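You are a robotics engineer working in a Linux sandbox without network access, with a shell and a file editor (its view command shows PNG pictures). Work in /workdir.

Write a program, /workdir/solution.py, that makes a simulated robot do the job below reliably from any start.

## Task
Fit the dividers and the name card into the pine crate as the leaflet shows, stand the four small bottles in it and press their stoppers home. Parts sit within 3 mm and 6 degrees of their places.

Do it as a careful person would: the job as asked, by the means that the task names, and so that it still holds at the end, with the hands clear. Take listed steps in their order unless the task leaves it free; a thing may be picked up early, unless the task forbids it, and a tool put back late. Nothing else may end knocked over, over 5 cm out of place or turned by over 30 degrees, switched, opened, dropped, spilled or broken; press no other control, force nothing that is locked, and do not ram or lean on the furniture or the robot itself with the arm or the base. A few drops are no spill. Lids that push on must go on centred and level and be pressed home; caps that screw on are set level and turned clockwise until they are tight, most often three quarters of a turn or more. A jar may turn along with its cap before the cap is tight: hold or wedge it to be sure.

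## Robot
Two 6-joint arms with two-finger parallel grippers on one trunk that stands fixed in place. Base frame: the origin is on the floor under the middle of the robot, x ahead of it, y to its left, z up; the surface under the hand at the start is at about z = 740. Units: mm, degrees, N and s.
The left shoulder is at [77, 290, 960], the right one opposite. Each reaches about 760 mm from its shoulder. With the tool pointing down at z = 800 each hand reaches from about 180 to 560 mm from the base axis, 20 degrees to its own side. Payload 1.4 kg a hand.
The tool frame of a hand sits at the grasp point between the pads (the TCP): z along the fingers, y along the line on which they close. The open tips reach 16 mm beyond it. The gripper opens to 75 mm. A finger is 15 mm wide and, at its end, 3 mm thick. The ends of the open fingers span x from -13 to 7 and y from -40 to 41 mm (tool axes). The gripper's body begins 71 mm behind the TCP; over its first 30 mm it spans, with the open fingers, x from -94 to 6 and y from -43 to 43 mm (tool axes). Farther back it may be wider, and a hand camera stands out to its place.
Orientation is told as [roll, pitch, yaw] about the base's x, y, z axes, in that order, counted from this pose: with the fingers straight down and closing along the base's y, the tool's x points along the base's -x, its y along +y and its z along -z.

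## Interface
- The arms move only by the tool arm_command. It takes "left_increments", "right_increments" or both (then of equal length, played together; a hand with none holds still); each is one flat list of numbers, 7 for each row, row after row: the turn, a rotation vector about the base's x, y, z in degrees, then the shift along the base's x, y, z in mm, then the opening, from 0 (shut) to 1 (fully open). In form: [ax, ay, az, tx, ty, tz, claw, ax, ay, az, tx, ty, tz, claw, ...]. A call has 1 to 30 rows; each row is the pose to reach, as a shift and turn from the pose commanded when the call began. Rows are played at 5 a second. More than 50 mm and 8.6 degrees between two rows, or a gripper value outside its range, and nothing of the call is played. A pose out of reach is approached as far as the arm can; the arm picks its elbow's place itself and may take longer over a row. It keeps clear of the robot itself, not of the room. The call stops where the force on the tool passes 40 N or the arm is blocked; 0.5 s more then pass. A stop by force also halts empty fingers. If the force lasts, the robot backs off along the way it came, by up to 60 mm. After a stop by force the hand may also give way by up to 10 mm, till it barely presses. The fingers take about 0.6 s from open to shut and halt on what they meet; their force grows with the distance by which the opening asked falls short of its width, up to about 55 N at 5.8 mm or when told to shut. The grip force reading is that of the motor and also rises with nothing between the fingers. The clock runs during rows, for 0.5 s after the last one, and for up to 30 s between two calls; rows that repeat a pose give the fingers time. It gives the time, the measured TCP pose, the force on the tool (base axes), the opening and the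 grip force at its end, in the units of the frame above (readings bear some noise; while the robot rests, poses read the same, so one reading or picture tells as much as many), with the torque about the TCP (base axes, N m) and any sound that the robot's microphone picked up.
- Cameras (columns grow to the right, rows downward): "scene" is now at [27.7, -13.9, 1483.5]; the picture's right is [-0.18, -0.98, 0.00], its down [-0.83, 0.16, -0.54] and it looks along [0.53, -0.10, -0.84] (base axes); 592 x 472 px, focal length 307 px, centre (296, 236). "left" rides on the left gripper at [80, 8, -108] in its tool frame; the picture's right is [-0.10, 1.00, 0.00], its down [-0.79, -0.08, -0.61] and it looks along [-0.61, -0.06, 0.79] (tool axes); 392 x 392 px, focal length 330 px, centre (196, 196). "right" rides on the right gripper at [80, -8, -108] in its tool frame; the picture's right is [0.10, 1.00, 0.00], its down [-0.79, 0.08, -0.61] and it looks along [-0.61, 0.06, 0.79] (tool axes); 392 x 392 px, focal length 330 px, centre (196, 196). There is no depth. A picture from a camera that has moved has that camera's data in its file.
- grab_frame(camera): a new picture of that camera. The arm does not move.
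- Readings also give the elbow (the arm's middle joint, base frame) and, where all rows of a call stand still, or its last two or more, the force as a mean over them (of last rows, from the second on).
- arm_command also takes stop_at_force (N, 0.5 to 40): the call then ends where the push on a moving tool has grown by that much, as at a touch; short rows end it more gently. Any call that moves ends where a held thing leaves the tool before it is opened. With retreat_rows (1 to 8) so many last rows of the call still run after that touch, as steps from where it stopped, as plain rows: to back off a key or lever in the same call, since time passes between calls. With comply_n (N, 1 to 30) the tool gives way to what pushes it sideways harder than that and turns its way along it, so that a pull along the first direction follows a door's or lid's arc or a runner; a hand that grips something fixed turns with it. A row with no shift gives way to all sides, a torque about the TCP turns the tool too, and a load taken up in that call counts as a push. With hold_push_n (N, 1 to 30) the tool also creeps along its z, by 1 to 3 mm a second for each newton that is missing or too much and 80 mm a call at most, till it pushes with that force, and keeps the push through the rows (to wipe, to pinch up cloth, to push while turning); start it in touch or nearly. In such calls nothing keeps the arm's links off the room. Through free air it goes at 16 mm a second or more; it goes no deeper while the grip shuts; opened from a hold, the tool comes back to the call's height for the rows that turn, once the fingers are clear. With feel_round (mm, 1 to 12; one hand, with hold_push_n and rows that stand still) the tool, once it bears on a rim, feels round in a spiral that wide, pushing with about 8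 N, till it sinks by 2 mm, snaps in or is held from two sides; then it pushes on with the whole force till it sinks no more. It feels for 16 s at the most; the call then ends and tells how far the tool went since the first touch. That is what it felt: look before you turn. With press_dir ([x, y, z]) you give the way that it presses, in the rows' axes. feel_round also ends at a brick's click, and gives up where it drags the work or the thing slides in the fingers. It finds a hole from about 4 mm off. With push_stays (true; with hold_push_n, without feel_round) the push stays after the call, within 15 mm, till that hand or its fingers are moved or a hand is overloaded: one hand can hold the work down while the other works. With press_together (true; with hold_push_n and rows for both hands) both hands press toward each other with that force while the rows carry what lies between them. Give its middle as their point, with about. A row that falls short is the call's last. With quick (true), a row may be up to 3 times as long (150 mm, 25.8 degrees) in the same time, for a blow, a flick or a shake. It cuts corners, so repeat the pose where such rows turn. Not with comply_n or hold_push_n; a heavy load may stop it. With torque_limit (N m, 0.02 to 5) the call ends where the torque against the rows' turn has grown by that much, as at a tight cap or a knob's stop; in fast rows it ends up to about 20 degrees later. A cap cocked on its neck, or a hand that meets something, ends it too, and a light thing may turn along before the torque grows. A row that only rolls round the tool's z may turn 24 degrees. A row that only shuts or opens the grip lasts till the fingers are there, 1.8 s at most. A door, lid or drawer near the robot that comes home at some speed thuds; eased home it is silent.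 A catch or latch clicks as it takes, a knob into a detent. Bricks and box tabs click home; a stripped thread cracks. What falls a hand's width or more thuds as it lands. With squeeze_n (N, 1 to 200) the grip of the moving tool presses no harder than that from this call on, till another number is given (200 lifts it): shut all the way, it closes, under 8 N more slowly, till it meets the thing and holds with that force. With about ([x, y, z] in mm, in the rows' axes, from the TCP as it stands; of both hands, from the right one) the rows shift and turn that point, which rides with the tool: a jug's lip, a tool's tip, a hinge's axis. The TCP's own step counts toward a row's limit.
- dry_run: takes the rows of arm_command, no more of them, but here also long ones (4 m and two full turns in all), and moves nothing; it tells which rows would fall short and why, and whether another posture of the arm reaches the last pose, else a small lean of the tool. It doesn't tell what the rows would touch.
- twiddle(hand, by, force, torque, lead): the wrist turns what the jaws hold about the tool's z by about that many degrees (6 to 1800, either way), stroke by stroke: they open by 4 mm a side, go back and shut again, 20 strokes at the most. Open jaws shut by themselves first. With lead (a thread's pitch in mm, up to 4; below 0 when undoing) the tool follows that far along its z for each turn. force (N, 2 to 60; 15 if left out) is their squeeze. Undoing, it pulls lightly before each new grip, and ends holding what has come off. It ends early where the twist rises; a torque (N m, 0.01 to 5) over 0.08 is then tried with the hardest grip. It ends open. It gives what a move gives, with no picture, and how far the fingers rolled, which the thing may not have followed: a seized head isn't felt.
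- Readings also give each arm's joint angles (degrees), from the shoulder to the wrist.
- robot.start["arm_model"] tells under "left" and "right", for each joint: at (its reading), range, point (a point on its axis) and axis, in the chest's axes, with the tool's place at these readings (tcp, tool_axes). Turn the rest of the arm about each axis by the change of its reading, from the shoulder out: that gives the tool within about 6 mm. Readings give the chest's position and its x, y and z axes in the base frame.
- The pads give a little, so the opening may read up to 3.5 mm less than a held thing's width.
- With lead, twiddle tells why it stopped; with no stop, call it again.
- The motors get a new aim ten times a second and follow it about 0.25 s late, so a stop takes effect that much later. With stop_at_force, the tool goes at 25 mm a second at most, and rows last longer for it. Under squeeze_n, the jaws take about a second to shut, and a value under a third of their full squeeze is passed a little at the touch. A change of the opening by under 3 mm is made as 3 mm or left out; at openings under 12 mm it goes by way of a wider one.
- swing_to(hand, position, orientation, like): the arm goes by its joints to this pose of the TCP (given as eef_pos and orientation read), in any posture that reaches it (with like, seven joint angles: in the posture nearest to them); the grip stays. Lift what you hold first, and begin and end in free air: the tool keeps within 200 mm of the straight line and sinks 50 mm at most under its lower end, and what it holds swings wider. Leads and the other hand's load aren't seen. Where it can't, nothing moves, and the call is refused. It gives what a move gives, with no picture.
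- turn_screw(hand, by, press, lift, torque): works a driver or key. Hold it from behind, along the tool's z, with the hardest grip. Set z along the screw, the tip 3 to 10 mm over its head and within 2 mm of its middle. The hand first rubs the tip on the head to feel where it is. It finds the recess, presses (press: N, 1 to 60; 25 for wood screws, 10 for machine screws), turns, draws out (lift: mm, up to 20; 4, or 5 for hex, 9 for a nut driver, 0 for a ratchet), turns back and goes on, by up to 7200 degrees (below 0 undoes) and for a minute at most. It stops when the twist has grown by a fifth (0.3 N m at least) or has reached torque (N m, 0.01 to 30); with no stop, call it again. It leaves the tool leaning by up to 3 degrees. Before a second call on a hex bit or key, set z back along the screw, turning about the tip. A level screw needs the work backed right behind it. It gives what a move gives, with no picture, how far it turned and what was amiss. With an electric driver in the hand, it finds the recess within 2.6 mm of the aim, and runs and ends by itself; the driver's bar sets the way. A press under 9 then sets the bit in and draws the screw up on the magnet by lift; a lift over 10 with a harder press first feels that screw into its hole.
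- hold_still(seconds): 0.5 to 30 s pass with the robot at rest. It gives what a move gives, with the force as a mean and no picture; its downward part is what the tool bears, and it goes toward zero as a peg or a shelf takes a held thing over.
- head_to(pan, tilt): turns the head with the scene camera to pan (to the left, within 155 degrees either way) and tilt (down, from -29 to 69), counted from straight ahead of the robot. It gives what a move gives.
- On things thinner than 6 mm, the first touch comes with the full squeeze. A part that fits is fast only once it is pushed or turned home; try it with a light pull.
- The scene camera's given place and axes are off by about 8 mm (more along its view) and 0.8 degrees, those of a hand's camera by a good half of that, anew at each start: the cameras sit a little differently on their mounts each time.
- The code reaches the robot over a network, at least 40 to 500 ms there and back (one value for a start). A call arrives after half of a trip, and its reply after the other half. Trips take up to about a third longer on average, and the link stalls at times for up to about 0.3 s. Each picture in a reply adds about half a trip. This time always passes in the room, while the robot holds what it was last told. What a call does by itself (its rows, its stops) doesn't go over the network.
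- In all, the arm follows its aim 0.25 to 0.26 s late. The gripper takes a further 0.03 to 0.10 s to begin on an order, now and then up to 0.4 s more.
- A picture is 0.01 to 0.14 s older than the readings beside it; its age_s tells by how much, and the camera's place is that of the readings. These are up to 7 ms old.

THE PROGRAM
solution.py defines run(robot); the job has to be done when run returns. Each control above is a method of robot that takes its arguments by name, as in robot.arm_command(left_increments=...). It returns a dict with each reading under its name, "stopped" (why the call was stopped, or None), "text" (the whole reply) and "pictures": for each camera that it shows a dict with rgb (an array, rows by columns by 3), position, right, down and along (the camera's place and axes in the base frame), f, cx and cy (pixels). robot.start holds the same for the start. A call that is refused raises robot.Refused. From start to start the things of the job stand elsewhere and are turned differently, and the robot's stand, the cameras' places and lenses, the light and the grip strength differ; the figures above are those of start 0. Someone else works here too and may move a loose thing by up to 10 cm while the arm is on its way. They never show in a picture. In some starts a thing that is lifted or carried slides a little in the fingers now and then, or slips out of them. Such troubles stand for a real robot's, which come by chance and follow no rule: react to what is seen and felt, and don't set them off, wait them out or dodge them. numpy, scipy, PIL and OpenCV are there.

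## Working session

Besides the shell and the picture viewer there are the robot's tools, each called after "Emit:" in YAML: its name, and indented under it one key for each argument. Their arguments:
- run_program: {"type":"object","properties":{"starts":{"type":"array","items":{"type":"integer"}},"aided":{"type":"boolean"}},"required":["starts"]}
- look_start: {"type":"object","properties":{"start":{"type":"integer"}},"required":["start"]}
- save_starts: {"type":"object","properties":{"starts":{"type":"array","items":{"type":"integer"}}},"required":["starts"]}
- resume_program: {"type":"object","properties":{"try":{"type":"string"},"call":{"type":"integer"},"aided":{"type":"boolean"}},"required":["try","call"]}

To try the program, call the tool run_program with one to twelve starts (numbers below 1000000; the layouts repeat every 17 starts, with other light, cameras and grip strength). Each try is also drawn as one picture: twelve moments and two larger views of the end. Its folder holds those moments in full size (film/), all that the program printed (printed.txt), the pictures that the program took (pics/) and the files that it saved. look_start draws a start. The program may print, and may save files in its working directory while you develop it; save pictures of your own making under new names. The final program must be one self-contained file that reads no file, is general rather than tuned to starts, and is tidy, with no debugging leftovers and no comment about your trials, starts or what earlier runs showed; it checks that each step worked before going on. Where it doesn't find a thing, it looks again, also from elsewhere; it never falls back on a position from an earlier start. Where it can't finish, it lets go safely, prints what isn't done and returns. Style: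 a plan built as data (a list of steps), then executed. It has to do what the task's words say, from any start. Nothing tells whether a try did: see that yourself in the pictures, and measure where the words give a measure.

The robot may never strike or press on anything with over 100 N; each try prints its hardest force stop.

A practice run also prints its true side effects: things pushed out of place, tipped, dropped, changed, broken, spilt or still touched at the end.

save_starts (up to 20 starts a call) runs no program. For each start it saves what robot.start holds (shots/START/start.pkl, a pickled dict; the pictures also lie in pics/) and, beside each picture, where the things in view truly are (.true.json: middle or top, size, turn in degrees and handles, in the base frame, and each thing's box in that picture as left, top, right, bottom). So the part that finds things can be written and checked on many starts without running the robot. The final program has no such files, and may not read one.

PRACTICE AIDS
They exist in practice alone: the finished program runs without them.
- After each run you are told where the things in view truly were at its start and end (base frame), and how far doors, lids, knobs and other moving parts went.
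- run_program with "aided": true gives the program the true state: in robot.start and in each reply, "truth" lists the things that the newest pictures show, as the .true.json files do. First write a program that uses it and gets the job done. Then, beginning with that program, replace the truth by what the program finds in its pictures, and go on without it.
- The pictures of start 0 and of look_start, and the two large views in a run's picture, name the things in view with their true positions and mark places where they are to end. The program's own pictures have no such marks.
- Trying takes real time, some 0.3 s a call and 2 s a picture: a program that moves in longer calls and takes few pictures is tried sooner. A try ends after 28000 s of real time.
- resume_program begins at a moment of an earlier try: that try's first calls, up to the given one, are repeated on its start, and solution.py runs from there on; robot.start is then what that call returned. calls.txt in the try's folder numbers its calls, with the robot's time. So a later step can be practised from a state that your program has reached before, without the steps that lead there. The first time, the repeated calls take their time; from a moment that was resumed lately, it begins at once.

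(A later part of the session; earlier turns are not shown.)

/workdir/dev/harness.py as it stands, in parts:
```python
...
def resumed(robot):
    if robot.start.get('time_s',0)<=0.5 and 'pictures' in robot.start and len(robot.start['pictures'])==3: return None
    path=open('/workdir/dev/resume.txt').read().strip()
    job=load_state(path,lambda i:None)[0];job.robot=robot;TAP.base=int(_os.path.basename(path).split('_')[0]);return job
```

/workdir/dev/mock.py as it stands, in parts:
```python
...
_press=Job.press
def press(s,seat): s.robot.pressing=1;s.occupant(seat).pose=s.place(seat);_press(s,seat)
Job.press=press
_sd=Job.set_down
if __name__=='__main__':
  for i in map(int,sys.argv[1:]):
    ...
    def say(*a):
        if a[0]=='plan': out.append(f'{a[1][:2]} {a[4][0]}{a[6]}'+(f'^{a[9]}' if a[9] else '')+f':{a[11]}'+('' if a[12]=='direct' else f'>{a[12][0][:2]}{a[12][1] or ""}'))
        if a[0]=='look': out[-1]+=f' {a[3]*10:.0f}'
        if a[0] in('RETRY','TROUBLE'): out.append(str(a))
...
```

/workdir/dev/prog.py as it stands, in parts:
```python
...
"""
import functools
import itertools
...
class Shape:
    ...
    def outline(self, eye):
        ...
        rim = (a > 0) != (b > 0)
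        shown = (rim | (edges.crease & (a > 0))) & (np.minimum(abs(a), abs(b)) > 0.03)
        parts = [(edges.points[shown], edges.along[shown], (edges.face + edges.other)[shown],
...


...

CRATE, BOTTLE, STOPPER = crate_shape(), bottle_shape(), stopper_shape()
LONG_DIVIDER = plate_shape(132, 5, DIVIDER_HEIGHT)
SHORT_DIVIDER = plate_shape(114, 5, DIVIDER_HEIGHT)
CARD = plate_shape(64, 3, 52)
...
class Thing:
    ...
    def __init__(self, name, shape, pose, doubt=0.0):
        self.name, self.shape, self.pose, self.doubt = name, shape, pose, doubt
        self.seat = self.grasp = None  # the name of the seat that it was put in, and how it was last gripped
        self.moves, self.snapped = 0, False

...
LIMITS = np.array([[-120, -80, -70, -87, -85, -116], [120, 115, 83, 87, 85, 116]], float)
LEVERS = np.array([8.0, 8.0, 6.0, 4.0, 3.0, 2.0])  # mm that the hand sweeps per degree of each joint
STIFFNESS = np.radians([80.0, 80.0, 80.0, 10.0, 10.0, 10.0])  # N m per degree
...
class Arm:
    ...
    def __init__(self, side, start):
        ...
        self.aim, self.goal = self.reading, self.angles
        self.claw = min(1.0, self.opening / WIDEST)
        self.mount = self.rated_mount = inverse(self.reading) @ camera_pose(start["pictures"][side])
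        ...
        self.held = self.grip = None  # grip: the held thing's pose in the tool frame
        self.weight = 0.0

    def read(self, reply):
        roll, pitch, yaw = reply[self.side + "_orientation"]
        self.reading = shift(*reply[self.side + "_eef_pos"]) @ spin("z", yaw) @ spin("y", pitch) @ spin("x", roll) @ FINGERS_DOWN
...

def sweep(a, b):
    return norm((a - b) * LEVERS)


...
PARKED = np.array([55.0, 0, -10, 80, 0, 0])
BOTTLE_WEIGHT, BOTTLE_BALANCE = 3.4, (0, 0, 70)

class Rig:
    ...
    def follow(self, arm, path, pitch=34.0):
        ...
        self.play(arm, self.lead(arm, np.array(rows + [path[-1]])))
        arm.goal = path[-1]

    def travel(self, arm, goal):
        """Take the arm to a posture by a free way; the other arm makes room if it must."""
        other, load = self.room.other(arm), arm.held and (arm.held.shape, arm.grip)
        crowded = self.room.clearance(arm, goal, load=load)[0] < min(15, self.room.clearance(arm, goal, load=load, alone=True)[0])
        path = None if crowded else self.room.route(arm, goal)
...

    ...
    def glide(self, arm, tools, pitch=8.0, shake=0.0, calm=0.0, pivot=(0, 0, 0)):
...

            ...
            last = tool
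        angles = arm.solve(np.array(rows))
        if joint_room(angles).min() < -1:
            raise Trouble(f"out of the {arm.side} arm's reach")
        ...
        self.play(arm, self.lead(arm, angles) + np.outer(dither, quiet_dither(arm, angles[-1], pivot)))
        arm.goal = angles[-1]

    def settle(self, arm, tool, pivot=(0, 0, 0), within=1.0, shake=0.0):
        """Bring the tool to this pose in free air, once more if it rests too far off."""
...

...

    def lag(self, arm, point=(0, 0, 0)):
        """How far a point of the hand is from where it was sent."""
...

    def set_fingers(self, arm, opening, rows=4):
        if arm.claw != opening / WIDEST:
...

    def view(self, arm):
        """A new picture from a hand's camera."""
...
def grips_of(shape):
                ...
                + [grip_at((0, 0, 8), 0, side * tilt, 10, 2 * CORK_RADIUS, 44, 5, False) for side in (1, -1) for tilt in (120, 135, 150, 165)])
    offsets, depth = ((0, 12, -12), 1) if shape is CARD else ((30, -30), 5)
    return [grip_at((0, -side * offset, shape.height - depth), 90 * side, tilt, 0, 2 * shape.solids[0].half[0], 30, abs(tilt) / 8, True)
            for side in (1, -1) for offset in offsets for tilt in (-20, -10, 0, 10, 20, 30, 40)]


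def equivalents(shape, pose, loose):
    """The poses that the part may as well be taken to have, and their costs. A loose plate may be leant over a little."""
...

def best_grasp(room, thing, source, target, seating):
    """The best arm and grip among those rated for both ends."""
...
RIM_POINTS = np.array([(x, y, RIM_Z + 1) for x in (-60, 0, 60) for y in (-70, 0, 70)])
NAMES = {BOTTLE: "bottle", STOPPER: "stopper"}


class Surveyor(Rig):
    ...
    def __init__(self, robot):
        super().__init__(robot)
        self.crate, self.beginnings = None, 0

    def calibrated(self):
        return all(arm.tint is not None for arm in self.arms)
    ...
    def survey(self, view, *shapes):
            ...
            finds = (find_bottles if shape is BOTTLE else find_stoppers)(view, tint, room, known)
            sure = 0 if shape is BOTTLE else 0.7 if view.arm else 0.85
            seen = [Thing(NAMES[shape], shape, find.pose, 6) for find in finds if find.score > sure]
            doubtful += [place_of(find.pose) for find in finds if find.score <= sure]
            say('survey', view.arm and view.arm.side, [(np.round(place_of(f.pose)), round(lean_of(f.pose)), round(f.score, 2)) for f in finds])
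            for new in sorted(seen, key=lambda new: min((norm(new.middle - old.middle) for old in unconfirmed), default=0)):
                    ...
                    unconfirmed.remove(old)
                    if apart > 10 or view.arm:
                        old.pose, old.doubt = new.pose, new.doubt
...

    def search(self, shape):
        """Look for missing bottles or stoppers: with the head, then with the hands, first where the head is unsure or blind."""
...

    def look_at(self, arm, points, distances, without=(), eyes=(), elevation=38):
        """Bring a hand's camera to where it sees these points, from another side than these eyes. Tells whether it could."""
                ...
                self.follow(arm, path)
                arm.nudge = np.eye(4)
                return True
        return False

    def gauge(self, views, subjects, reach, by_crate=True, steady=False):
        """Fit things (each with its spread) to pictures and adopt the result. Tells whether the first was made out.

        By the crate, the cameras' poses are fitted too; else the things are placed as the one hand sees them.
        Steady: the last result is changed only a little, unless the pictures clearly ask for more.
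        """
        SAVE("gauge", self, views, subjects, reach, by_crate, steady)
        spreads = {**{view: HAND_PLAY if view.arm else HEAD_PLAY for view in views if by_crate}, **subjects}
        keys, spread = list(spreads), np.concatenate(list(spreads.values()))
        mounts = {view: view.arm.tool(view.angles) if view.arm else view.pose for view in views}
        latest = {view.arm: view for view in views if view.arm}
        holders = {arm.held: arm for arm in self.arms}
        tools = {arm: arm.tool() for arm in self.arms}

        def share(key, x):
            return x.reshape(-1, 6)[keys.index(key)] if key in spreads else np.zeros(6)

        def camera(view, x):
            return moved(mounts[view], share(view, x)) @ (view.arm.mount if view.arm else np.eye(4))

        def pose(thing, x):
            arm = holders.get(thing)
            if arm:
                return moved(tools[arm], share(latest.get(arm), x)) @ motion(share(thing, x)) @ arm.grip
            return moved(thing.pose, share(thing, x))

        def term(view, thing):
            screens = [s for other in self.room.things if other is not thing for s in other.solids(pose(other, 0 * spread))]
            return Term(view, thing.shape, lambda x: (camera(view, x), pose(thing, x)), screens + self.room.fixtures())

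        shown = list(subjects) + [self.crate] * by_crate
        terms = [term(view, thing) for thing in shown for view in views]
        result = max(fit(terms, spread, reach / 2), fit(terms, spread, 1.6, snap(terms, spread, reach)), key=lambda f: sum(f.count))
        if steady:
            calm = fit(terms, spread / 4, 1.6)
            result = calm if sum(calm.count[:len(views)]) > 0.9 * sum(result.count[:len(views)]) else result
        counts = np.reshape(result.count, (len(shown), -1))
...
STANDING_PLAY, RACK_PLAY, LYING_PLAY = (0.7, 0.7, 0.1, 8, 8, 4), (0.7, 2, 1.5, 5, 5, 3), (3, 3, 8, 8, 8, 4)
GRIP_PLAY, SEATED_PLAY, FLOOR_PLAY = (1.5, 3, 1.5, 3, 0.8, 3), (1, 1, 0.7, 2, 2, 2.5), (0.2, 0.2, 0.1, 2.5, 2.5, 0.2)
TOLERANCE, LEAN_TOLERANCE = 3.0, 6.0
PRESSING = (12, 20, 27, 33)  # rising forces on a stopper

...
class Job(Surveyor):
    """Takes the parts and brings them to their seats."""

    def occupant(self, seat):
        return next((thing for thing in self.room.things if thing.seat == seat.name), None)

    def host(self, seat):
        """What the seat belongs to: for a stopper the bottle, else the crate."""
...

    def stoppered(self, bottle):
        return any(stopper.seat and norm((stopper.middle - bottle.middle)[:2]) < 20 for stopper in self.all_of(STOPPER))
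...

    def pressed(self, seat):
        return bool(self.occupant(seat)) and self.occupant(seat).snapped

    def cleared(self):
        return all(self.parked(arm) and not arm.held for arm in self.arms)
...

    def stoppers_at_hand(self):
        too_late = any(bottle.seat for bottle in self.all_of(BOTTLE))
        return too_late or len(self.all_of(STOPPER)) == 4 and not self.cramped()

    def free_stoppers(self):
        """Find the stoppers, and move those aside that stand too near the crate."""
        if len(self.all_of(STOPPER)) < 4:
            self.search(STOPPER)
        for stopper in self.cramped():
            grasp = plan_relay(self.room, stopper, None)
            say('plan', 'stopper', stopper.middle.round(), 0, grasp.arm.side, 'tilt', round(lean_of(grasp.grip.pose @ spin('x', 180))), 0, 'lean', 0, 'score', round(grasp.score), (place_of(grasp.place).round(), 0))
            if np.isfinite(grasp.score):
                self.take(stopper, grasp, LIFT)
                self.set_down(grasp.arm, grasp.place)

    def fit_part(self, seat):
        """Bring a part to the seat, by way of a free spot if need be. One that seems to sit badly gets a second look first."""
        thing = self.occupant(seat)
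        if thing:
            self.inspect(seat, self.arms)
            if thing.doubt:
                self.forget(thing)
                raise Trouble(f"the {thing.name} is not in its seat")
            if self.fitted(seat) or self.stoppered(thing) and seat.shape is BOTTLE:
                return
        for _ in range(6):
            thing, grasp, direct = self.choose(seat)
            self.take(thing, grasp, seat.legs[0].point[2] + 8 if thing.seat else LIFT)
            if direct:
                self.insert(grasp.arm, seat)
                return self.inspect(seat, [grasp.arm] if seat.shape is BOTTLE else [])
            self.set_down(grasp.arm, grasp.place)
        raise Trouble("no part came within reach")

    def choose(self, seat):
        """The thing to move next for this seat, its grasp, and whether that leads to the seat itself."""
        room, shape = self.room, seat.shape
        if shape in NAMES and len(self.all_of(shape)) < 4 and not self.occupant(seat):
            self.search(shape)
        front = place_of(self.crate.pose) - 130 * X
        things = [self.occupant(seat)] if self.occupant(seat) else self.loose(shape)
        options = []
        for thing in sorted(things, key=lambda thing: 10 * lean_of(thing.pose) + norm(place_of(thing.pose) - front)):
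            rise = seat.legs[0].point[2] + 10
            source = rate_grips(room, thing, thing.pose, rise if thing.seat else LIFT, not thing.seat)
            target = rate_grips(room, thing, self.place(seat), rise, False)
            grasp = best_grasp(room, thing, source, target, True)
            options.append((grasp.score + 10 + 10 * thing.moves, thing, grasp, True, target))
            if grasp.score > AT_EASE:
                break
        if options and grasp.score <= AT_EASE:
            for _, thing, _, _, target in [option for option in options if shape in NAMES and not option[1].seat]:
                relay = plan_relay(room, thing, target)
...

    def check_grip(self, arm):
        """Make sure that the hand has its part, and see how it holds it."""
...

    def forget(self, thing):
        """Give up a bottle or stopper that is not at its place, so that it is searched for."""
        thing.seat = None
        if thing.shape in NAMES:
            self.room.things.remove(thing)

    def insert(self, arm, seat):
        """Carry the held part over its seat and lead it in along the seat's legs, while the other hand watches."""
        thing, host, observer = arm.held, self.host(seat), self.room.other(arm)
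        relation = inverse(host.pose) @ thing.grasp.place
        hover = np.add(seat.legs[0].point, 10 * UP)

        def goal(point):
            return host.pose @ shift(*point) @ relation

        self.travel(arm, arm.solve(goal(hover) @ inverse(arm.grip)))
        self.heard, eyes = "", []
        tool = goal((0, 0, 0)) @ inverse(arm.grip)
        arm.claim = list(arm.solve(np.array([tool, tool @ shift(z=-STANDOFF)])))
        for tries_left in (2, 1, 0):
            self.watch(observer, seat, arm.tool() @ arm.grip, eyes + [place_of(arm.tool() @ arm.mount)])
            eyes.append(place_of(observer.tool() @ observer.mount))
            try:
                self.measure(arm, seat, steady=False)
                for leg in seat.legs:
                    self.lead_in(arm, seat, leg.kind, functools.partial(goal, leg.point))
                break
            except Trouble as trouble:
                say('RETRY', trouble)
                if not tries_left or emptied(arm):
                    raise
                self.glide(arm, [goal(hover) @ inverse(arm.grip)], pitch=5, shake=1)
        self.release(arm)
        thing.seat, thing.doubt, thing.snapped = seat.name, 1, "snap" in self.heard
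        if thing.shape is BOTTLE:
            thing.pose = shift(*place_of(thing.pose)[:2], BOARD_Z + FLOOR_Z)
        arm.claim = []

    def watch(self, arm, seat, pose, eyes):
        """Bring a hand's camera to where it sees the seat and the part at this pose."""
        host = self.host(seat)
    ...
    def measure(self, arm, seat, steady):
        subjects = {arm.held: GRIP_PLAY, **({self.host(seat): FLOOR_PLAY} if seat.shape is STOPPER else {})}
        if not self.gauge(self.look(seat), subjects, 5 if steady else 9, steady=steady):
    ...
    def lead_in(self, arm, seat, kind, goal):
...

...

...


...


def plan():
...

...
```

```bash
cd /workdir; cp -r src dev/src_010; cat dev/ed.py; cat > /tmp/e1.py <<'E'
import sys;sys.path.insert(0,'/workdir/dev')
from ed import *
# --- shapes
sub('b_shapes','''        shown = (rim | (edges.crease & (a > 0))) & (np.minimum(abs(a), abs(b)) > 0.03)''',
'''        shown = rim | (edges.crease & (np.minimum(a, b) > 0.03))''')
sub('b_shapes','''        self.seat = self.grasp = None  # the name of the seat that it was put in, and how it was last gripped''',
'''        self.seat = self.grasp = None  # the name of the seat that it is in or over, and how it was last gripped''')
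# --- arm
sub('c_arm','''        self.weight = 0.0

''','''        self.weight = 0.0
        self.trim = np.zeros(3)  # how far beyond its goal the tool has to be sent here

''')
sub('c_arm','''def sweep(a, b):''','''def within_reach(arm, tools):
    """The tool poses, each turned outward about its TCP as far as it takes to keep the elbow bent."""
    result = np.array(tools).reshape(-1, 4, 4)
    axes = unit(np.cross(result[:, :3, 2], (place_of(result) - place_of(arm.base)) * (1, 1, 0)))
    for _ in range(24):
        short = ~(arm.solve(result)[:, 2] > STRETCHED + 2)
        if not short.any():
            break
        result[short, :3, :3] = Rotation.from_rotvec(0.5 * axes[short], degrees=True).as_matrix() @ result[short, :3, :3]
    return result.reshape(np.shape(tools))


def sweep(a, b):''')
sub('c_arm','''LEVERS = ''','''STRETCHED = -58.0  # the elbow angle beyond which too little reach is left for corrections
LEVERS = ''')
# --- rig
sub('f_rig','''BOTTLE_WEIGHT, BOTTLE_BALANCE = 3.4, (0, 0, 70)''','''BOTTLE_WEIGHT, BOTTLE_BALANCE = 3.55, (0, 0, 70)
FULL_SQUEEZE, LIGHT_SQUEEZE = 200, 12''')
sub('f_rig','''        arm.goal = path[-1]

''','''        arm.goal, arm.trim = path[-1], np.zeros(3)

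''')
sub('f_rig','''        other, load = self.room.other(arm), arm.held and (arm.held.shape, arm.grip)
''','''        if joint_room(goal) < 0:
            raise Trouble(f"out of the {arm.side} arm's reach")
        other, load = self.room.other(arm), arm.held and (arm.held.shape, arm.grip)
''')
sub('f_rig','''        angles = arm.solve(np.array(rows))
        if joint_room(angles).min() < -1:''','''        angles, goal = arm.solve(shift(*arm.trim) @ rows), arm.solve(last)
        if joint_room(np.r_[angles, [goal]]).min() < -1:''')
sub('f_rig','''        arm.goal = angles[-1]
''','''        arm.goal = goal
''')
span('f_rig','    def settle(','    def lag(','''    def settle(self, arm, tool, pivot=(0, 0, 0), within=0.9, shake=0.0):
        """Bring the tool to this pose in free air, trimming the command until the pivot rests there."""
        for _ in range(4):
            self.glide(arm, [tool], pitch=5, shake=shake, calm=1, pivot=pivot)
            lag = self.lag(arm, pivot)
            arm.trim = np.clip(arm.trim - 0.5 * lag, -5, 5)
            if norm(lag * (1, 1, 0.3)) < within:
                return

''')
span('f_rig','    def set_fingers(','    def view(','''    def set_fingers(self, arm, opening, rows=4, squeeze=FULL_SQUEEZE):
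        if (arm.claw, arm.squeeze) != (opening / WIDEST, squeeze):
            arm.claw, arm.squeeze = opening / WIDEST, squeeze
            self.play(arm, [joint_angles(arm.base, arm.aim)] * rows, squeeze_n=squeeze)

''')
sub('c_arm','''        self.claw = min(1.0, self.opening / WIDEST)''','''        self.claw, self.squeeze = min(1.0, self.opening / WIDEST), None''')
# --- grasps
sub('g_grasps','''    offsets, depth = ((0, 12, -12), 1) if shape is CARD else ((30, -30), 5)
    return [grip_at((0, -side * offset, shape.height - depth), 90 * side, tilt, 0, 2 * shape.solids[0].half[0], 30, abs(tilt) / 8, True)
            for side in (1, -1) for offset in offsets for tilt in (-20, -10, 0, 10, 20, 30, 40)]
''','''    offsets, depth = ((0, 12, -12), 1) if shape is CARD else ((30, -30, -42), 5)
    return [grip_at((0, -side * offset, shape.height - depth), 90 * side, tilt, 0, 2 * shape.solids[0].half[0], 30,
                    abs(tilt) / 8 + (abs(offset) > 40), True)
            for side in (1, -1) for offset in offsets for tilt in (-20, -10, 0, 10, 20, 30, 40, 45, 50, 55)]
''')
span('g_grasps','def equivalents(','def best_grasp(','''def equivalents(shape, pose, taking):
    """The poses that the part may as well be said to have, and their costs."""
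    turns = np.arange(0, 360, 10) if shape in NAMES else np.array([0] if shape is CARD or taking else [0, 180])
    poses = pose @ spin("z", turns)
    return poses, 25 * abs(poses[:, 2, 1])


def rate_grips(room, thing, pose, rise, taking):
    """For each arm and grip: how well it takes the part from, or brings it to, this pose, and at which equivalent pose.

    To take a plate that stands far off, the hand may be turned against it; that jams it far less about the upright.
    """
    grips, screens = grips_of(thing.shape), Solids(room.solids([thing]))
    poses, costs = equivalents(thing.shape, pose, taking)
    scores, best = np.full((2, len(grips)), -np.inf), np.zeros((2, len(grips), 4, 4))
    for (i, arm), (k, grip) in itertools.product(enumerate(room.arms), enumerate(grips)):
        tools = poses @ inverse(grip.pose)
        steep = tools[:, 2, 2] < -0.3
        if not steep.any() or thing.shape is BOTTLE and grip.seats and lean_of(pose) > 45:
            continue
        tools, ease = tools[steep], -costs[steep]
        stations = np.stack([tools, tools @ shift(z=-STANDOFF), shift(z=rise) @ tools], 1)
        if taking:
            ease -= 12 * screens.hide(thing.middle, place_of(stations[:, 1] @ arm.mount))
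        if taking and thing.shape not in NAMES:
            stations = within_reach(arm, stations)
            ease -= abs(turn_of(stations[:, 0] @ inverse(tools))) @ (3, 3, 0.7)
        angles = arm.solve(stations)
        room_left, elbow = joint_room(angles).min(1), angles[..., 2].min(1)
        ease += 1.5 * np.minimum(room_left, 8) - abs(angles[:, 0, 4:]).sum(1) / 40 - np.maximum(-38 - elbow, 0) / 3
        tried = [n for n in np.argsort(-np.nan_to_num(ease, nan=-1e3))[:14] if room_left[n] > 2 and elbow[n] > STRETCHED]
        if tried:
            gaps = room.clearance(arm, angles[tried].reshape(-1, 6), grip.opening, [thing], alone=True).reshape(-1, 3).min(1)
            rating = np.where(gaps > 1.5, ease[tried] + 4 * np.sqrt(gaps.clip(0, 25)), -np.inf)
            scores[i, k], best[i, k] = rating.max() - grip.cost, poses[steep][tried[np.argmax(rating)]]
    return scores, best


''')
sub('h_survey','''NAMES = {BOTTLE: "bottle", STOPPER: "stopper"}
''','')
sub('b_shapes','''CRATE, BOTTLE, STOPPER = crate_shape(), bottle_shape(), stopper_shape()
''','''CRATE, BOTTLE, STOPPER = crate_shape(), bottle_shape(), stopper_shape()
NAMES = {BOTTLE: "bottle", STOPPER: "stopper"}  # the round parts, which may stand anywhere
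''')
# --- survey
sub('h_survey','''        self.crate, self.beginnings = None, 0
''','''        self.crate, self.beginnings = None, 0
        self.lost = []  # places where a thing was missed
''')
sub('h_survey','''            sure = 0 if shape is BOTTLE else 0.7 if view.arm else 0.85
            seen = [Thing(NAMES[shape], shape, find.pose, 6) for find in finds if find.score > sure]
            doubtful += [place_of(find.pose) for find in finds if find.score <= sure]
''','''            seen = [Thing(NAMES[shape], shape, find.pose, 6) for find in finds if shape is BOTTLE or self.trusted(view, find)]
            doubtful += [place_of(find.pose) for find in finds if shape is STOPPER and not self.trusted(view, find)]
''')
sub('h_survey','''                    if apart > 10 or view.arm:''','''                    if apart > (10 if shape is BOTTLE else 25) or view.arm:''')
span('h_survey','    def search(','    def look_at(','''    def trusted(self, view, find):
        """Whether a stopper that was found needs no closer look."""
        if view.arm:
            return find.score > 0.7
        return find.score > 0.85 and all(norm((place_of(find.pose) - place)[:2]) > 20 for place in self.lost)

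    def search(self, shape, count=4, within=np.inf):
        """Look for bottles or stoppers, within this far of the crate, until so many are known.

        The head looks first; then the hands do, first where the head is unsure or blind or a thing was missed.
        """
        for arm in self.arms:
            self.park(arm)
        view = self.overview()
        doubtful = self.survey(view, shape)
        points = places(self.room, 25.0, place_of(self.crate.pose), within) + 20 * UP
        chances = np.where(view.shows(points, Solids(self.room.solids())), 1.0, 5.0)
        chances *= (Solids(self.room.solids()).distance(points) > 12) * np.where(points[:, 1] < self.room.board[1, 3] + 100, 1, 0.1)
        for place in self.lost[-2:]:
            chances[norm((points - place)[:, :2]) < 115] += 8
        for place in doubtful:
            chances[np.argmin(norm(points - place))] += 100 * (norm(points - place).min() < 40)
        near = norm(points[:, None] - points) < 75
        for _ in range(14):
            if len(self.all_of(shape)) >= count or (near @ chances).max() < 5:
                return
            patch = near[np.argmax(near @ chances)] & (chances > 0)
            target = points[patch][np.argsort(-chances[patch])[:3 if chances[patch].max() > 50 else 20]]
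            for arm in sorted(self.arms, key=lambda arm: norm(target.mean(0) - place_of(arm.base))):
                if self.look_at(arm, target, (220, 330), elevation=60):
                    view = self.view(arm)
                    self.survey(view, shape)
                    chances[view.shows(points, Solids(self.room.solids(grown=True))) & (norm(points - place_of(view.pose)) < 380)] *= 0.1
                    break
            chances[patch] *= 0.5

''')
E
python3 /tmp/e1.py
```

```text
def sub(f,a,b):
    p=f'/workdir/src/{f}.py';s=open(p).read();assert s.count(a)==1,(f,s.count(a),a);open(p,'w').write(s.replace(a,b))
def span(f,a,b,new):
    p=f'/workdir/src/{f}.py';s=open(p).read();assert s.count(a)==1,(f,s.count(a),a);i=s.index(a);j=s.index(b,i+1) if b else len(s);open(p,'w').write(s[:i]+new+s[j:])
```

```bash
cd /workdir; cat > /tmp/e2.py <<'E'
import sys;sys.path.insert(0,'/workdir/dev')
from ed import *
sub('b_shapes','''        self.moves, self.snapped = 0, False''','''        self.origin, self.moves, self.snapped = pose, 0, False  # origin: where it last stood loose''')
sub('g_grasps','def rate_grips(room, thing, pose, rise, taking):','def rate_grips(room, thing, pose, rise, taking, grips=()):')
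sub('g_grasps','grips, screens = grips_of(thing.shape), Solids','grips, screens = grips or grips_of(thing.shape), Solids')
sub('i_job','''GRIP_PLAY, SEATED_PLAY, FLOOR_PLAY = (1.5, 3, 1.5, 3, 0.8, 3), (1, 1, 0.7, 2, 2, 2.5), (0.2, 0.2, 0.1, 2.5, 2.5, 0.2)
TOLERANCE, LEAN_TOLERANCE = 3.0, 6.0
''','''GRIP_PLAY, SEATED_PLAY = (1.5, 3, 1.5, 3, 0.8, 3), (1, 1, 0.7, 2, 2, 2.5)
FLOOR_PLAY, HOST_PLAY = (0.2, 0.2, 0.1, 2.5, 2.5, 0.2), (0.2, 0.2, 0.1, 0.5, 0.5, 0.2)
TOLERANCE, LEAN_TOLERANCE = 2.6, 5.0  # what the job allows, less the error of measuring
FINE = 1.5  # how near its place a bottle is brought before the job goes on
''')
sub('i_job','''    """Takes the parts and brings them to their seats."""
''','''    """Takes the parts and brings them to their seats."""

    def __init__(self, robot):
        super().__init__(robot)
        self.scouted = self.unchanged = False  # the crate's surroundings were searched; nothing was touched since the review
''')
span('i_job','    def stoppered(','    def pressed(','''    def offset(self, seat):
        """The way from the seat's part to where it should be."""
        return apply(self.place(seat), [(0, 0, seat.shape.height / 2)])[0] - self.occupant(seat).middle

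    def fitted(self, seat):
        """Whether the seat's part was seen to sit right. A bottle is left alone while its stopper is loose."""
        thing = self.occupant(seat)
        if not thing or thing.doubt:
            return False
        if seat.shape is STOPPER:
            return thing.snapped or norm(self.offset(seat)) < 2 * TOLERANCE
        if any(s.seat and not s.snapped and norm((s.middle - thing.middle)[:2]) < 20 for s in self.all_of(STOPPER)):
            return True
        return norm(self.offset(seat)) < TOLERANCE and lean_of(inverse(self.place(seat)) @ thing.pose) < LEAN_TOLERANCE

''')
sub('i_job','''    def cleared(self):''','''    def reviewed(self, *_):
        return self.unchanged

    def cleared(self):''')
span('i_job','    def stoppers_at_hand(','        for stopper in self.cramped():','''    def stoppers_at_hand(self):
        too_late = any(bottle.seat for bottle in self.all_of(BOTTLE))
        return too_late or (self.scouted or len(self.all_of(STOPPER)) == 4) and not self.cramped()

    def free_stoppers(self):
        """Move those stoppers aside that stand too near the crate."""
        if len(self.all_of(STOPPER)) < 4:
            self.search(STOPPER, within=160)
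        self.scouted = True
''')
sub('i_job',"""            say('plan', 'stopper', stopper.middle.round(), 0, grasp.arm.side, 'tilt', round(lean_of(grasp.grip.pose @ spin('x', 180))), 0, 'lean', 0, 'score', round(grasp.score), (place_of(grasp.place).round(), 0))
            if np.isfinite(grasp.score):
""","""            if np.isfinite(grasp.score):
                say('plan', 'stopper', stopper.middle.round(), 0, grasp.arm.side, 'tilt', round(lean_of(grasp.grip.pose @ spin('x', 180))), 0, 'lean', 0, 'score', round(grasp.score), (place_of(grasp.place).round(), 0))
""")
span('i_job','    def fit_part(','        front = place_of','''    def fit_part(self, seat):
        """Bring a part to the seat and measure how it sits. One that seems to sit badly gets a second look first."""
        thing = self.occupant(seat)
        if thing:
            self.inspect(seat, self.arms)
            if thing.doubt:
                self.forget(thing)
                raise Trouble(f"the {thing.name} is not in its seat")
        if not thing or seat.shape is not BOTTLE and not self.fitted(seat):
            arm = self.fetch(seat)
            self.insert(arm, seat)
            self.inspect(seat, [arm] if seat.shape is BOTTLE else [])
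        for _ in range(4):
            if seat.shape is BOTTLE and not self.occupant(seat).doubt and norm(self.offset(seat)) > FINE:
                self.inspect(seat, [self.adjust(seat)])

    def fetch(self, seat):
        """Get a part for the seat into a hand, by way of a free spot if need be. Gives that arm."""
        for arm in self.arms:
            if arm.held:
                self.check_grip(arm)
                return arm
        for _ in range(6):
            thing, grasp, direct = self.choose(seat)
            self.take(thing, grasp, seat.legs[0].point[2] + 8 if thing.seat else LIFT)
            self.survey(self.overview(), BOTTLE)
            if direct:
                return grasp.arm
            self.set_down(grasp.arm, grasp.place)
        raise Trouble("no part came within reach")

    def choose(self, seat):
        """The thing to move next for this seat, its grasp, and whether that leads to the seat itself."""
        room, shape = self.room, seat.shape
        if shape is BOTTLE and len(self.all_of(shape)) < 4 or shape is STOPPER and not (self.loose(shape) or self.occupant(seat)):
            self.search(shape, 4 if shape is BOTTLE else len(self.all_of(shape)) + 1)
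''')
span('i_job','        arm.nudge = np.eye(4)\n        self.set_fingers(arm, grip.opening)','    def check_grip(','''        arm.nudge = np.eye(4)

        def station(back):
            return within_reach(arm, thing.pose @ relation @ shift(z=-back))

        self.set_fingers(arm, grip.opening)
        self.travel(arm, arm.solve(station(STANDOFF)))
        views = []
        for reach, back in ((14, 22), (4, 0)):
            views.append(self.view(arm))
            self.confirm(thing, views, reach)
            self.settle(arm, station(back), within=1.2 + back / 5, shake=1)
        self.set_fingers(arm, 0, rows=8, squeeze=FULL_SQUEEZE if thing.shape in NAMES else LIGHT_SQUEEZE)
        say('closed', arm.opening, 'lag', self.lag(arm), 'off', difference(inverse(arm.tool()) @ thing.pose, inverse(relation)))
        if not 0.3 * grip.width < arm.opening < grip.width + 6:
            raise Trouble(f"the fingers missed the {thing.name}")
        thing.grasp, thing.moves, thing.doubt = grasp._replace(pick=thing.pose @ relation @ grip.pose), thing.moves + 1, 1
        thing.origin, self.unchanged = thing.origin if thing.seat else thing.pose, False
        arm.held, arm.grip = thing, grip.pose.copy()
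        arm.grip[:3, 3] += (place_of(inverse(arm.tool()) @ thing.pose) - place_of(inverse(relation))) * (1, 0, 1)
        arm.weight = BOTTLE_WEIGHT * (thing.shape is BOTTLE)
        self.glide(arm, [within_reach(arm, shift(z=lift) @ arm.tool(arm.goal))], pitch=3, shake=1, calm=0.7)
        say('lifted', arm.opening, self.lag(arm))
        if self.lag(arm)[2] < -13:
            self.lower(arm)
            raise Trouble(f"the {thing.name} is stuck")
        self.set_fingers(arm, 0)
        self.check_grip(arm)

    def confirm(self, thing, views, reach):
        """Measure the part that a hand closes in on; give it up if it should show and does not."""
        view, screens = views[-1], self.room.solids([thing])
        play = RACK_PLAY if thing.shape not in NAMES else LYING_PLAY if 45 < lean_of(thing.pose) < 135 else STANDING_PLAY
        found = self.gauge(views, {thing: play}, reach, by_crate=False)
        TRUTH(self, thing)
        if thing.shape is STOPPER:
            if Solids(screens).hide(place_of(view.pose), thing.middle[None])[0]:
                return
            found = found and weigh_stopper(view, view.arm.tint, thing.pose, 2, screens).score > 0.35
        if not found and thing.seat:
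            thing.doubt = 1
        elif not found:
            self.forget(thing)
        if not found and thing.shape is STOPPER:
            self.survey(view, STOPPER)
        if not found:
            raise Trouble(f"the {thing.name} is not where it was seen")

''')
span('i_job','    def forget(','    def watch(','''    def forget(self, thing):
        """Give up a part that is not at its place. Bottles and stoppers are searched for; a plate may be in its rack."""
        self.lost.append(thing.middle)
        thing.seat, thing.pose = None, thing.origin
        if thing.shape in NAMES:
            self.room.things.remove(thing)

    def insert(self, arm, seat):
        """Carry the held part over its seat and lead it in along the seat's legs, while the other hand watches."""
        thing, host, observer = arm.held, self.host(seat), self.room.other(arm)
        relation = inverse(host.pose) @ thing.grasp.place
        hover = np.add(seat.legs[0].point, 10 * UP)

        def goal(point):
            return host.pose @ shift(*point) @ relation

        thing.seat = None
        self.travel(arm, arm.solve(goal(hover) @ inverse(arm.grip)))
        thing.seat, self.heard, eyes = seat.name, "", []
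        tool = goal((0, 0, 0)) @ inverse(arm.grip)
        arm.claim = list(arm.solve(np.array([tool, tool @ shift(z=-STANDOFF)])))
        for tries_left in (2, 1, 0):
            self.watch(observer, seat, arm.tool() @ arm.grip, eyes + [place_of(arm.tool() @ arm.mount)])
            eyes.append(place_of(observer.tool() @ observer.mount))
            try:
                self.measure(arm, seat, steady=False)
                for leg in seat.legs:
                    self.lead_in(arm, seat, leg.kind, functools.partial(goal, leg.point))
                break
            except Trouble as trouble:
                say('RETRY', trouble)
                if emptied(arm):
                    raise
                rise = place_of(goal(hover))[2] - place_of(arm.tool(arm.goal) @ arm.grip)[2]
                self.glide(arm, [within_reach(arm, shift(z=rise) @ arm.tool(arm.goal))], pitch=5, shake=1)
                if not tries_left:
                    thing.seat = None
                    raise
        self.release(arm)
        thing.snapped, arm.claim = "snap" in self.heard, []

    def adjust(self, seat):
        """Lift a bottle just off the floor and set it down again by as much as it was seen to be off. Gives the arm."""
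        thing, correction = self.occupant(seat), shift(*self.offset(seat)[:2])
        source = rate_grips(self.room, thing, thing.pose, LIFT, True)
        grasp = best_grasp(self.room, thing, source, source, True)
        if not np.isfinite(grasp.score):
            raise Trouble(f"the {seat.name} is out of reach")
        say('adjust', self.offset(seat), grasp.arm.side, 'tilt', round(lean_of(grasp.grip.pose @ spin('x', 180))))
        arm = grasp.arm
        self.take(thing, grasp, 8)
        tool = correction @ thing.grasp.pick @ inverse(arm.grip)
        self.settle(arm, shift(z=5) @ tool, place_of(arm.grip), within=0.7)
        say('hover', self.lag(arm, place_of(arm.grip)), 'trim', arm.trim)
        self.lead_in(arm, seat, LAND, lambda: shift(z=-2) @ tool @ arm.grip)
        self.release(arm)
        return arm

''')
sub('i_job','{self.host(seat): FLOOR_PLAY} if','{self.host(seat): HOST_PLAY} if')
sub('i_job','''self.lag(arm, pivot)[2] > 3.2:''','''self.lag(arm, pivot)[2] > 4.3:''')
span('i_job','        for _ in range(4):\n            self.glide(arm, [goal()','    def press(','''        for _ in range(4):
            self.settle(arm, goal() @ inverse(arm.grip), pivot)
            self.measure(arm, seat, steady=True)
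            off = apply(inverse(goal()) @ arm.tool() @ arm.grip, corners) - corners
            say('aim', off.round(1).tolist(), 'lag', self.lag(arm, pivot), 'trim', arm.trim)
            if norm(off[:, :2]).max() < 1.0:
                return

    def release(self, arm):
        """Let the ground take the weight, open the fingers and back off."""
        thing = arm.held
        if arm.weight:
            arm.weight, arm.trim = 0.0, np.zeros(3)
            self.glide(arm, [arm.tool(arm.goal)], calm=0.5, pivot=place_of(arm.grip))
        say('release', 'lag', self.lag(arm, place_of(arm.grip)))
        thing.pose, thing.doubt, arm.held = arm.tool() @ arm.grip, 1 if thing.seat else 4, None
        if thing.shape is BOTTLE and thing.seat:
            thing.pose = shift(*place_of(thing.pose)[:2], BOARD_Z + FLOOR_Z)
        elif thing.shape in NAMES and not thing.seat:
            thing.pose = at_rest(self.room, thing.shape, thing.pose)
        arm.goal, arm.trim = arm.angles, np.zeros(3)
        self.play(arm, [arm.goal] * 2)
        self.set_fingers(arm, thing.grasp.grip.opening)
        self.glide(arm, [within_reach(arm, arm.tool(arm.goal) @ shift(z=-STANDOFF))], pitch=7, shake=1)

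    def inspect(self, seat, movers):
        """Measure how the part sits, after these hands have gone to new viewpoints. Results that agree are averaged."""
        thing = self.occupant(seat)
        subjects = {thing: SEATED_PLAY, self.host(seat): HOST_PLAY} if seat.shape is STOPPER else {thing: SEATED_PLAY}
        subjects.update({bottle: FLOOR_PLAY for bottle in self.all_of(BOTTLE) if bottle.seat and seat.shape is BOTTLE})
        earlier = {part: part.pose for part in subjects if not part.doubt}
        for mover in movers:
            self.watch(mover, seat, thing.pose, [place_of(arm.tool() @ arm.mount) for arm in self.arms])
        if self.gauge(self.look(seat), subjects, 7):
            thing.doubt = 0
        for part, pose in earlier.items():
            if norm(place_of(part.pose) - place_of(pose)) < 2:
                part.pose = between(pose, part.pose, 2)[0]
        TRUTH(self, *subjects)

    def review(self, seat):
        """Measure the bottles once more, now that their stoppers have been pressed."""
        self.inspect(seat, self.arms)
        self.unchanged = True

''')
span('i_job','    def set_down(',None,'''    def lower(self, arm):
        """Let the held part down until it meets something, and let go of it."""
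        pivot = place_of(arm.grip)
        while self.lag(arm, pivot)[2] < 3:
            step = max(3, -self.lag(arm, pivot)[2])
            self.glide(arm, [shift(z=-step) @ arm.tool(arm.goal)], pitch=3, shake=1, calm=0.7, pivot=pivot)
            say('down', 'lag', self.lag(arm, pivot))
        self.release(arm)

    def set_down(self, arm, pose):
        """Put the held part down at this pose."""
        arm.nudge, arm.held.seat = np.eye(4), None
        self.travel(arm, arm.solve(shift(z=LIFT) @ pose @ inverse(arm.grip)))
        self.check_grip(arm)
        self.settle(arm, shift(z=6) @ pose @ inverse(arm.grip), place_of(arm.grip), within=2.5, shake=1)
        self.lower(arm)

    def put_away(self, arm):
        """Set the held part down where it came from, or at a free spot."""
        thing, row = arm.held, self.arms.index(arm)
        rests = [thing.origin] * (thing.shape in NAMES) + [shift(*spot) for spot in free_spots(self.room, thing, 8)]
        scores, poses = max((rate_grips(self.room, thing, rest, LIFT, False, [thing.grasp.grip]) for rest in rests),
                            key=lambda rated: rated[0][row, 0])
        if not np.isfinite(scores[row, 0]):
            raise Trouble(f"no place to put the {thing.name} down")
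        self.set_down(arm, poses[row, 0])

    def recover(self):
        """Put down what is held, bring the hands into the clear, and look at the table anew. A plate stays in the hand."""
        for arm in self.arms:
            thing, arm.claim = arm.held, []
            if thing and emptied(arm):
                thing.pose = thing.grasp.place if thing.seat else arm.tool() @ arm.grip
                arm.held, arm.weight = None, 0.0
                if not thing.seat:
                    self.forget(thing)
            if arm.held and thing.seat:
                self.lower(arm)
            elif arm.held and thing.shape in NAMES:
                self.put_away(arm)
            elif not arm.held and self.crate and self.room.clearance(arm, arm.angles, alone=True)[0] < 20:
                if not arm.claw:
                    self.set_fingers(arm, min(WIDEST, arm.opening + 20))
                self.back_off(arm)
        self.clear()
        if self.crate:
            self.survey(self.overview(), BOTTLE, STOPPER)
            for bottle, seat in itertools.product(self.loose(BOTTLE), BOTTLE_SEATS):
                if not self.occupant(seat) and lean_of(bottle.pose) < 15 and norm((bottle.middle - place_of(self.place(seat)))[:2]) < 15:
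                    bottle.seat, bottle.pose = seat.name, self.place(seat)

    def let_go(self):
        """Empty the hands: at a free spot, or else right where they are."""
        for arm in self.arms:
            if arm.held:
                with contextlib.suppress(Trouble):
                    self.put_away(arm)
            if arm.held:
                self.lower(arm)

    def clear(self):
        for arm in self.arms:
            if not arm.held:
                self.park(arm)
''')
sub('a_geometry','import functools','import contextlib\nimport functools')
span('j_plan','def plan():','def execute(','''DEPTH = RIM_Z - FLOOR_Z
PLATE_SEATS = [Seat("long divider", LONG_DIVIDER, shift(z=FLOOR_Z), way_down(DEPTH)),
               Seat("short divider", SHORT_DIVIDER, shift(z=FLOOR_Z) @ spin("z", 90), way_down(DIVIDER_HEIGHT, DEPTH, DIVIDER_HEIGHT / 2)),
               Seat("name card", CARD, shift(POCKET_X, 0, POCKET_FLOOR_Z), way_down(POCKET_TOP_Z - POCKET_FLOOR_Z))]
BOTTLE_SEATS = [Seat(f"{name} bottle", BOTTLE, shift(*np.multiply(signs, CELL), FLOOR_Z), way_into_cell(signs[0])) for name, signs in CELLS]
STOPPER_SEATS = [Seat(f"stopper of the {bottle.name}", STOPPER, bottle.pose @ shift(z=BOTTLE_HEIGHT - CORK_LENGTH), way_down(CORK_LENGTH, rest=4))
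                 for bottle in BOTTLE_SEATS]


def plan():
    """The job, in the order of the leaflet."""
    steps = [Step("map the table and calibrate the hands", Job.start, Job.calibrated)]
    steps += [Step(f"fit the {seat.name}", Job.fit_part, Job.fitted, (seat,)) for seat in PLATE_SEATS]
    steps += [Step("have all stoppers within reach", Job.free_stoppers, Job.stoppers_at_hand, tries=3)]
    steps += [Step(f"stand the {seat.name} in the crate", Job.fit_part, Job.fitted, (seat,)) for seat in BOTTLE_SEATS]
    for seat in STOPPER_SEATS:
        steps += [Step(f"put in the {seat.name}", Job.fit_part, Job.fitted, (seat,)),
                  Step(f"press home the {seat.name}", Job.press, Job.pressed, (seat,), 4)]
    return steps + [Step("look over the bottles", Job.review, Job.reviewed, (BOTTLE_SEATS[-1],), 3),
                    Step("clear the hands", Job.clear, Job.cleared)]


''')
sub('j_plan','defaults=((), 5))','defaults=((), 8))')
sub('j_plan','''    wide, narrow, rim = 2.0 * outward, -0.5 * outward, RIM_Z - FLOOR_Z
    return [Leg(AIM, (wide, 0, DIVIDER_HEIGHT + 5)), Leg(PASS, (wide, 0, DIVIDER_HEIGHT - 7)), Leg(PASS, (narrow, 0, rim + 4)),
            Leg(PASS, (narrow, 0, rim - 9)), Leg(AIM, (0, 0, 6)), Leg(LAND, (0, 0, -2))]


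DEPTH = RIM_Z - FLOOR_Z
''','''    wide, narrow = 2.0 * outward, -0.5 * outward
    return [Leg(AIM, (wide, 0, DIVIDER_HEIGHT + 5)), Leg(PASS, (wide, 0, DIVIDER_HEIGHT - 7)), Leg(PASS, (narrow, 0, DEPTH + 4)),
            Leg(PASS, (narrow, 0, DEPTH - 9)), Leg(AIM, (0, 0, 6)), Leg(LAND, (0, 0, -2))]


''')
sub('j_plan','''("front right", (-1, -1))]
''','''("front right", (-1, -1))]
DEPTH = RIM_Z - FLOOR_Z
''')
span('j_plan','    try:\n        if not job.cleared():','    undone =','''    for action in (job.recover, job.let_go, job.clear):
        try:
            if not job.cleared():
                action()
        except Trouble as trouble:
            print(f"Trouble in clearing the hands: {trouble}")
''')
sub('i_job','''        if not found and thing.seat:
            thing.doubt = 1
        elif not found:
            self.forget(thing)
        if not found and thing.shape is STOPPER:
            self.survey(view, STOPPER)
        if not found:
            raise Trouble(f"the {thing.name} is not where it was seen")
''','''        if found:
            return
        thing.doubt = 4
        if not thing.seat:
            self.forget(thing)
        if thing.shape is STOPPER:
            self.survey(view, STOPPER)
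        raise Trouble(f"the {thing.name} is not where it was seen")
''')
E
python3 /tmp/e2.py && python3 build.py && cd dev && python3 - <<'E'
s=open('mock.py').read()
s=s.replace("""_sd=Job.set_down
""","""Job.lower=lambda s,arm:(s.glide(arm,[shift(z=-6)@arm.tool(arm.goal)]),s.release(arm))
""").replace("if a[0]=='look':","if a[0]=='closed' and abs(a[5][:3]).max()>.4: out[-1]+=' tw%s'%a[5][:3].round(1)\n        if a[0]=='look':")
open('mock.py','w').write(s)
E
export OMP_NUM_THREADS=1; (python3 mock.py 0 1 2 3 4 5 6 7 8 > /tmp/m1.txt 2>&1 & python3 mock.py 9 10 11 12 13 14 15 16 > /tmp/m2.txt 2>&1; wait); cat /tmp/m1.txt /tmp/m2.txt | grep -v "is complete" | sed 's/ [0-9]* [0-9]* |/ |/g; s/ [0-9]* |/ |/g' | cut -c1-330
```

```text
2019 lines
0 lo l20:35 | bo r25:40>[ 495. -200.] | sh l30:29 | na l0:27 | bo r50:39 | bo r45:39 | bo r45:37 | bo r35:39 | st l30:32 | st r40:31 | st r35:30 | st r30:32 || 396 calls 739 24
1 lo l40:29 | bo r25:41>[ 425. -215.] | sh l40:6 tw[6.  0.5 0. ] | na l20:25 | bo r60:38 | bo r50:38 | bo r50:38 | bo r40:39 | st l40:29 | st l45:30 | st r45:26 | st r35:31 || 394 calls 730 33
2 lo l20:34 | sh l30:7 tw[-5.9  0.9 -0. ] | na l0:27 | bo l45:39 | bo r60:36 | bo r60:33 | bo r50^90:26>[485. -55.] | bo l35:38 | st l40:30 | st l50:21 | st r25:33>[425. -25.] | st l25:33 | st r45:28 || 408 calls 769 34
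3 lo l0:39 | sh l10:34 | na l0:27 | bo l35:40 | bo r50:39 | bo l60:38 | bo r40:34 | st l25:29 | st l25:33 | st l25:32 | st r35:28 || 373 calls 719 36
4 lo l0:39 | sh l20:31 | na l10:24 | bo l30:41 | bo r60:38 | bo l55:38 | bo r45:36 | st l25:33 | st l40:31 | st r50:29 | st r60^77:22>[508. -17.]95 | st l40^77:24 || 393 calls 747 47
5 lo l0:39 | sh l20:32 | na l0:27 | bo l25:41 | bo l35:39 | bo l60:35 | bo r35:36 | st l25:33 | st l30:32 | st l25:33 | st r25:32 || 376 calls 722 25
6 lo l0:39 | sh l10:24 | na l10:25 | bo l25:42 | bo l40:37 | bo l60:38 | bo r50^90:26>[ 600. -110.] | bo l60:35 | st l25:33 | st l25:33 | st l25:33 | st r135^180:21>[362. -13.]95 | st l60^77:23 || 409 calls 794 40
7 lo l10:37 | sh l20:31 | na l0:27 | bo l30:39 | bo r50:38 | bo l55:37 | bo r40:38 | st l25:33 | st l30:32 | st r45:30 | st r45:19>[ 570. -240.] | st r35:32 || 389 calls 726 26
8 lo l20:34 | bo l35:40>[470. -55.] | sh l30:7 tw[-5.9  0.9 -0. ] | na l0:27 | bo l40:40 | bo r60:36 | bo l50:38 | bo r55:37 | st l35:31 | st l35:32 | st r25:33>[425. -25.] | st l25:33 | st r45:28 || 410 calls 782 34
9 lo l0:39 | sh l10:29 | na l0:27 | st r20:14>[ 415. -170.] | bo l40:38 | bo r35:40 | bo r35:35 | bo r65^90:16>[ 520. -305.] | bo r25:39 | st l25:33 | st r30:32 | st r30:32 | st r25:32 || 410 calls 778 35
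10 lo l0:39 | sh l10:33 | na l0:27 | bo l45:38 | bo r40:40 | bo l55:38 | bo r55^90:26>[ 385. -105.] | bo l25:38 | st l25:32 | st r35:32 | st l35:31 | st r25:32 || 398 calls 767 30
11 lo l0:39 | sh l0:34 | na l0:27 | bo l25:41 | bo l25:40 | bo l20:41 | bo l55:36 | st l30:32 | st l25:33 | st l35:27 | st r40:29 || 371 calls 723 22
12 lo l0:39 | sh l30:30 | na l0:27 | bo l40:40 | bo l40:38 | bo l45:39 | bo r45:36 | st l25:32 | st l25:32 | st r50:26 | st r40:31 || 373 calls 707 29
13 lo l20:35 | bo r15:40>[ 435. -155.] | sh l30:29 | na l0:27 | bo l45:39 | bo r45:39 | bo r45:37 | bo r35:39 | st l30:32 | st l35:32 | st r35:31 | st r30:32 || 393 calls 738 24
14 lo l45:29 | sh l45:9 tw[4.5 0.6 0. ] | na l30:25 | bo r55:38 | bo r45:39 | bo r45:39 | bo r35:39 | st l45:30 | st r40:31 | st r40:31 | st r30:32 || 372 calls 688 22
15 lo l30:33 | sh l30:7 tw[-5.9  0.9 -0. ] | na l0:27 | bo l40:40 | bo l50:36 | bo l55:37 | bo r55:37 | st l35:32 | st l35:32 | st l30:32 | st l45:30 || 375 calls 718 30
16 lo l0:39 | sh l10:33 | na l0:27 | bo l25:40 | bo r40:40 | bo l60:38 | bo r65^90:25>[ 520. -270.] | bo r35:36 | st l25:33 | st l25:33 | st r35:30 | st r45:21>[ 520. -240.] | st r25:32 || 408 calls 778 33
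```

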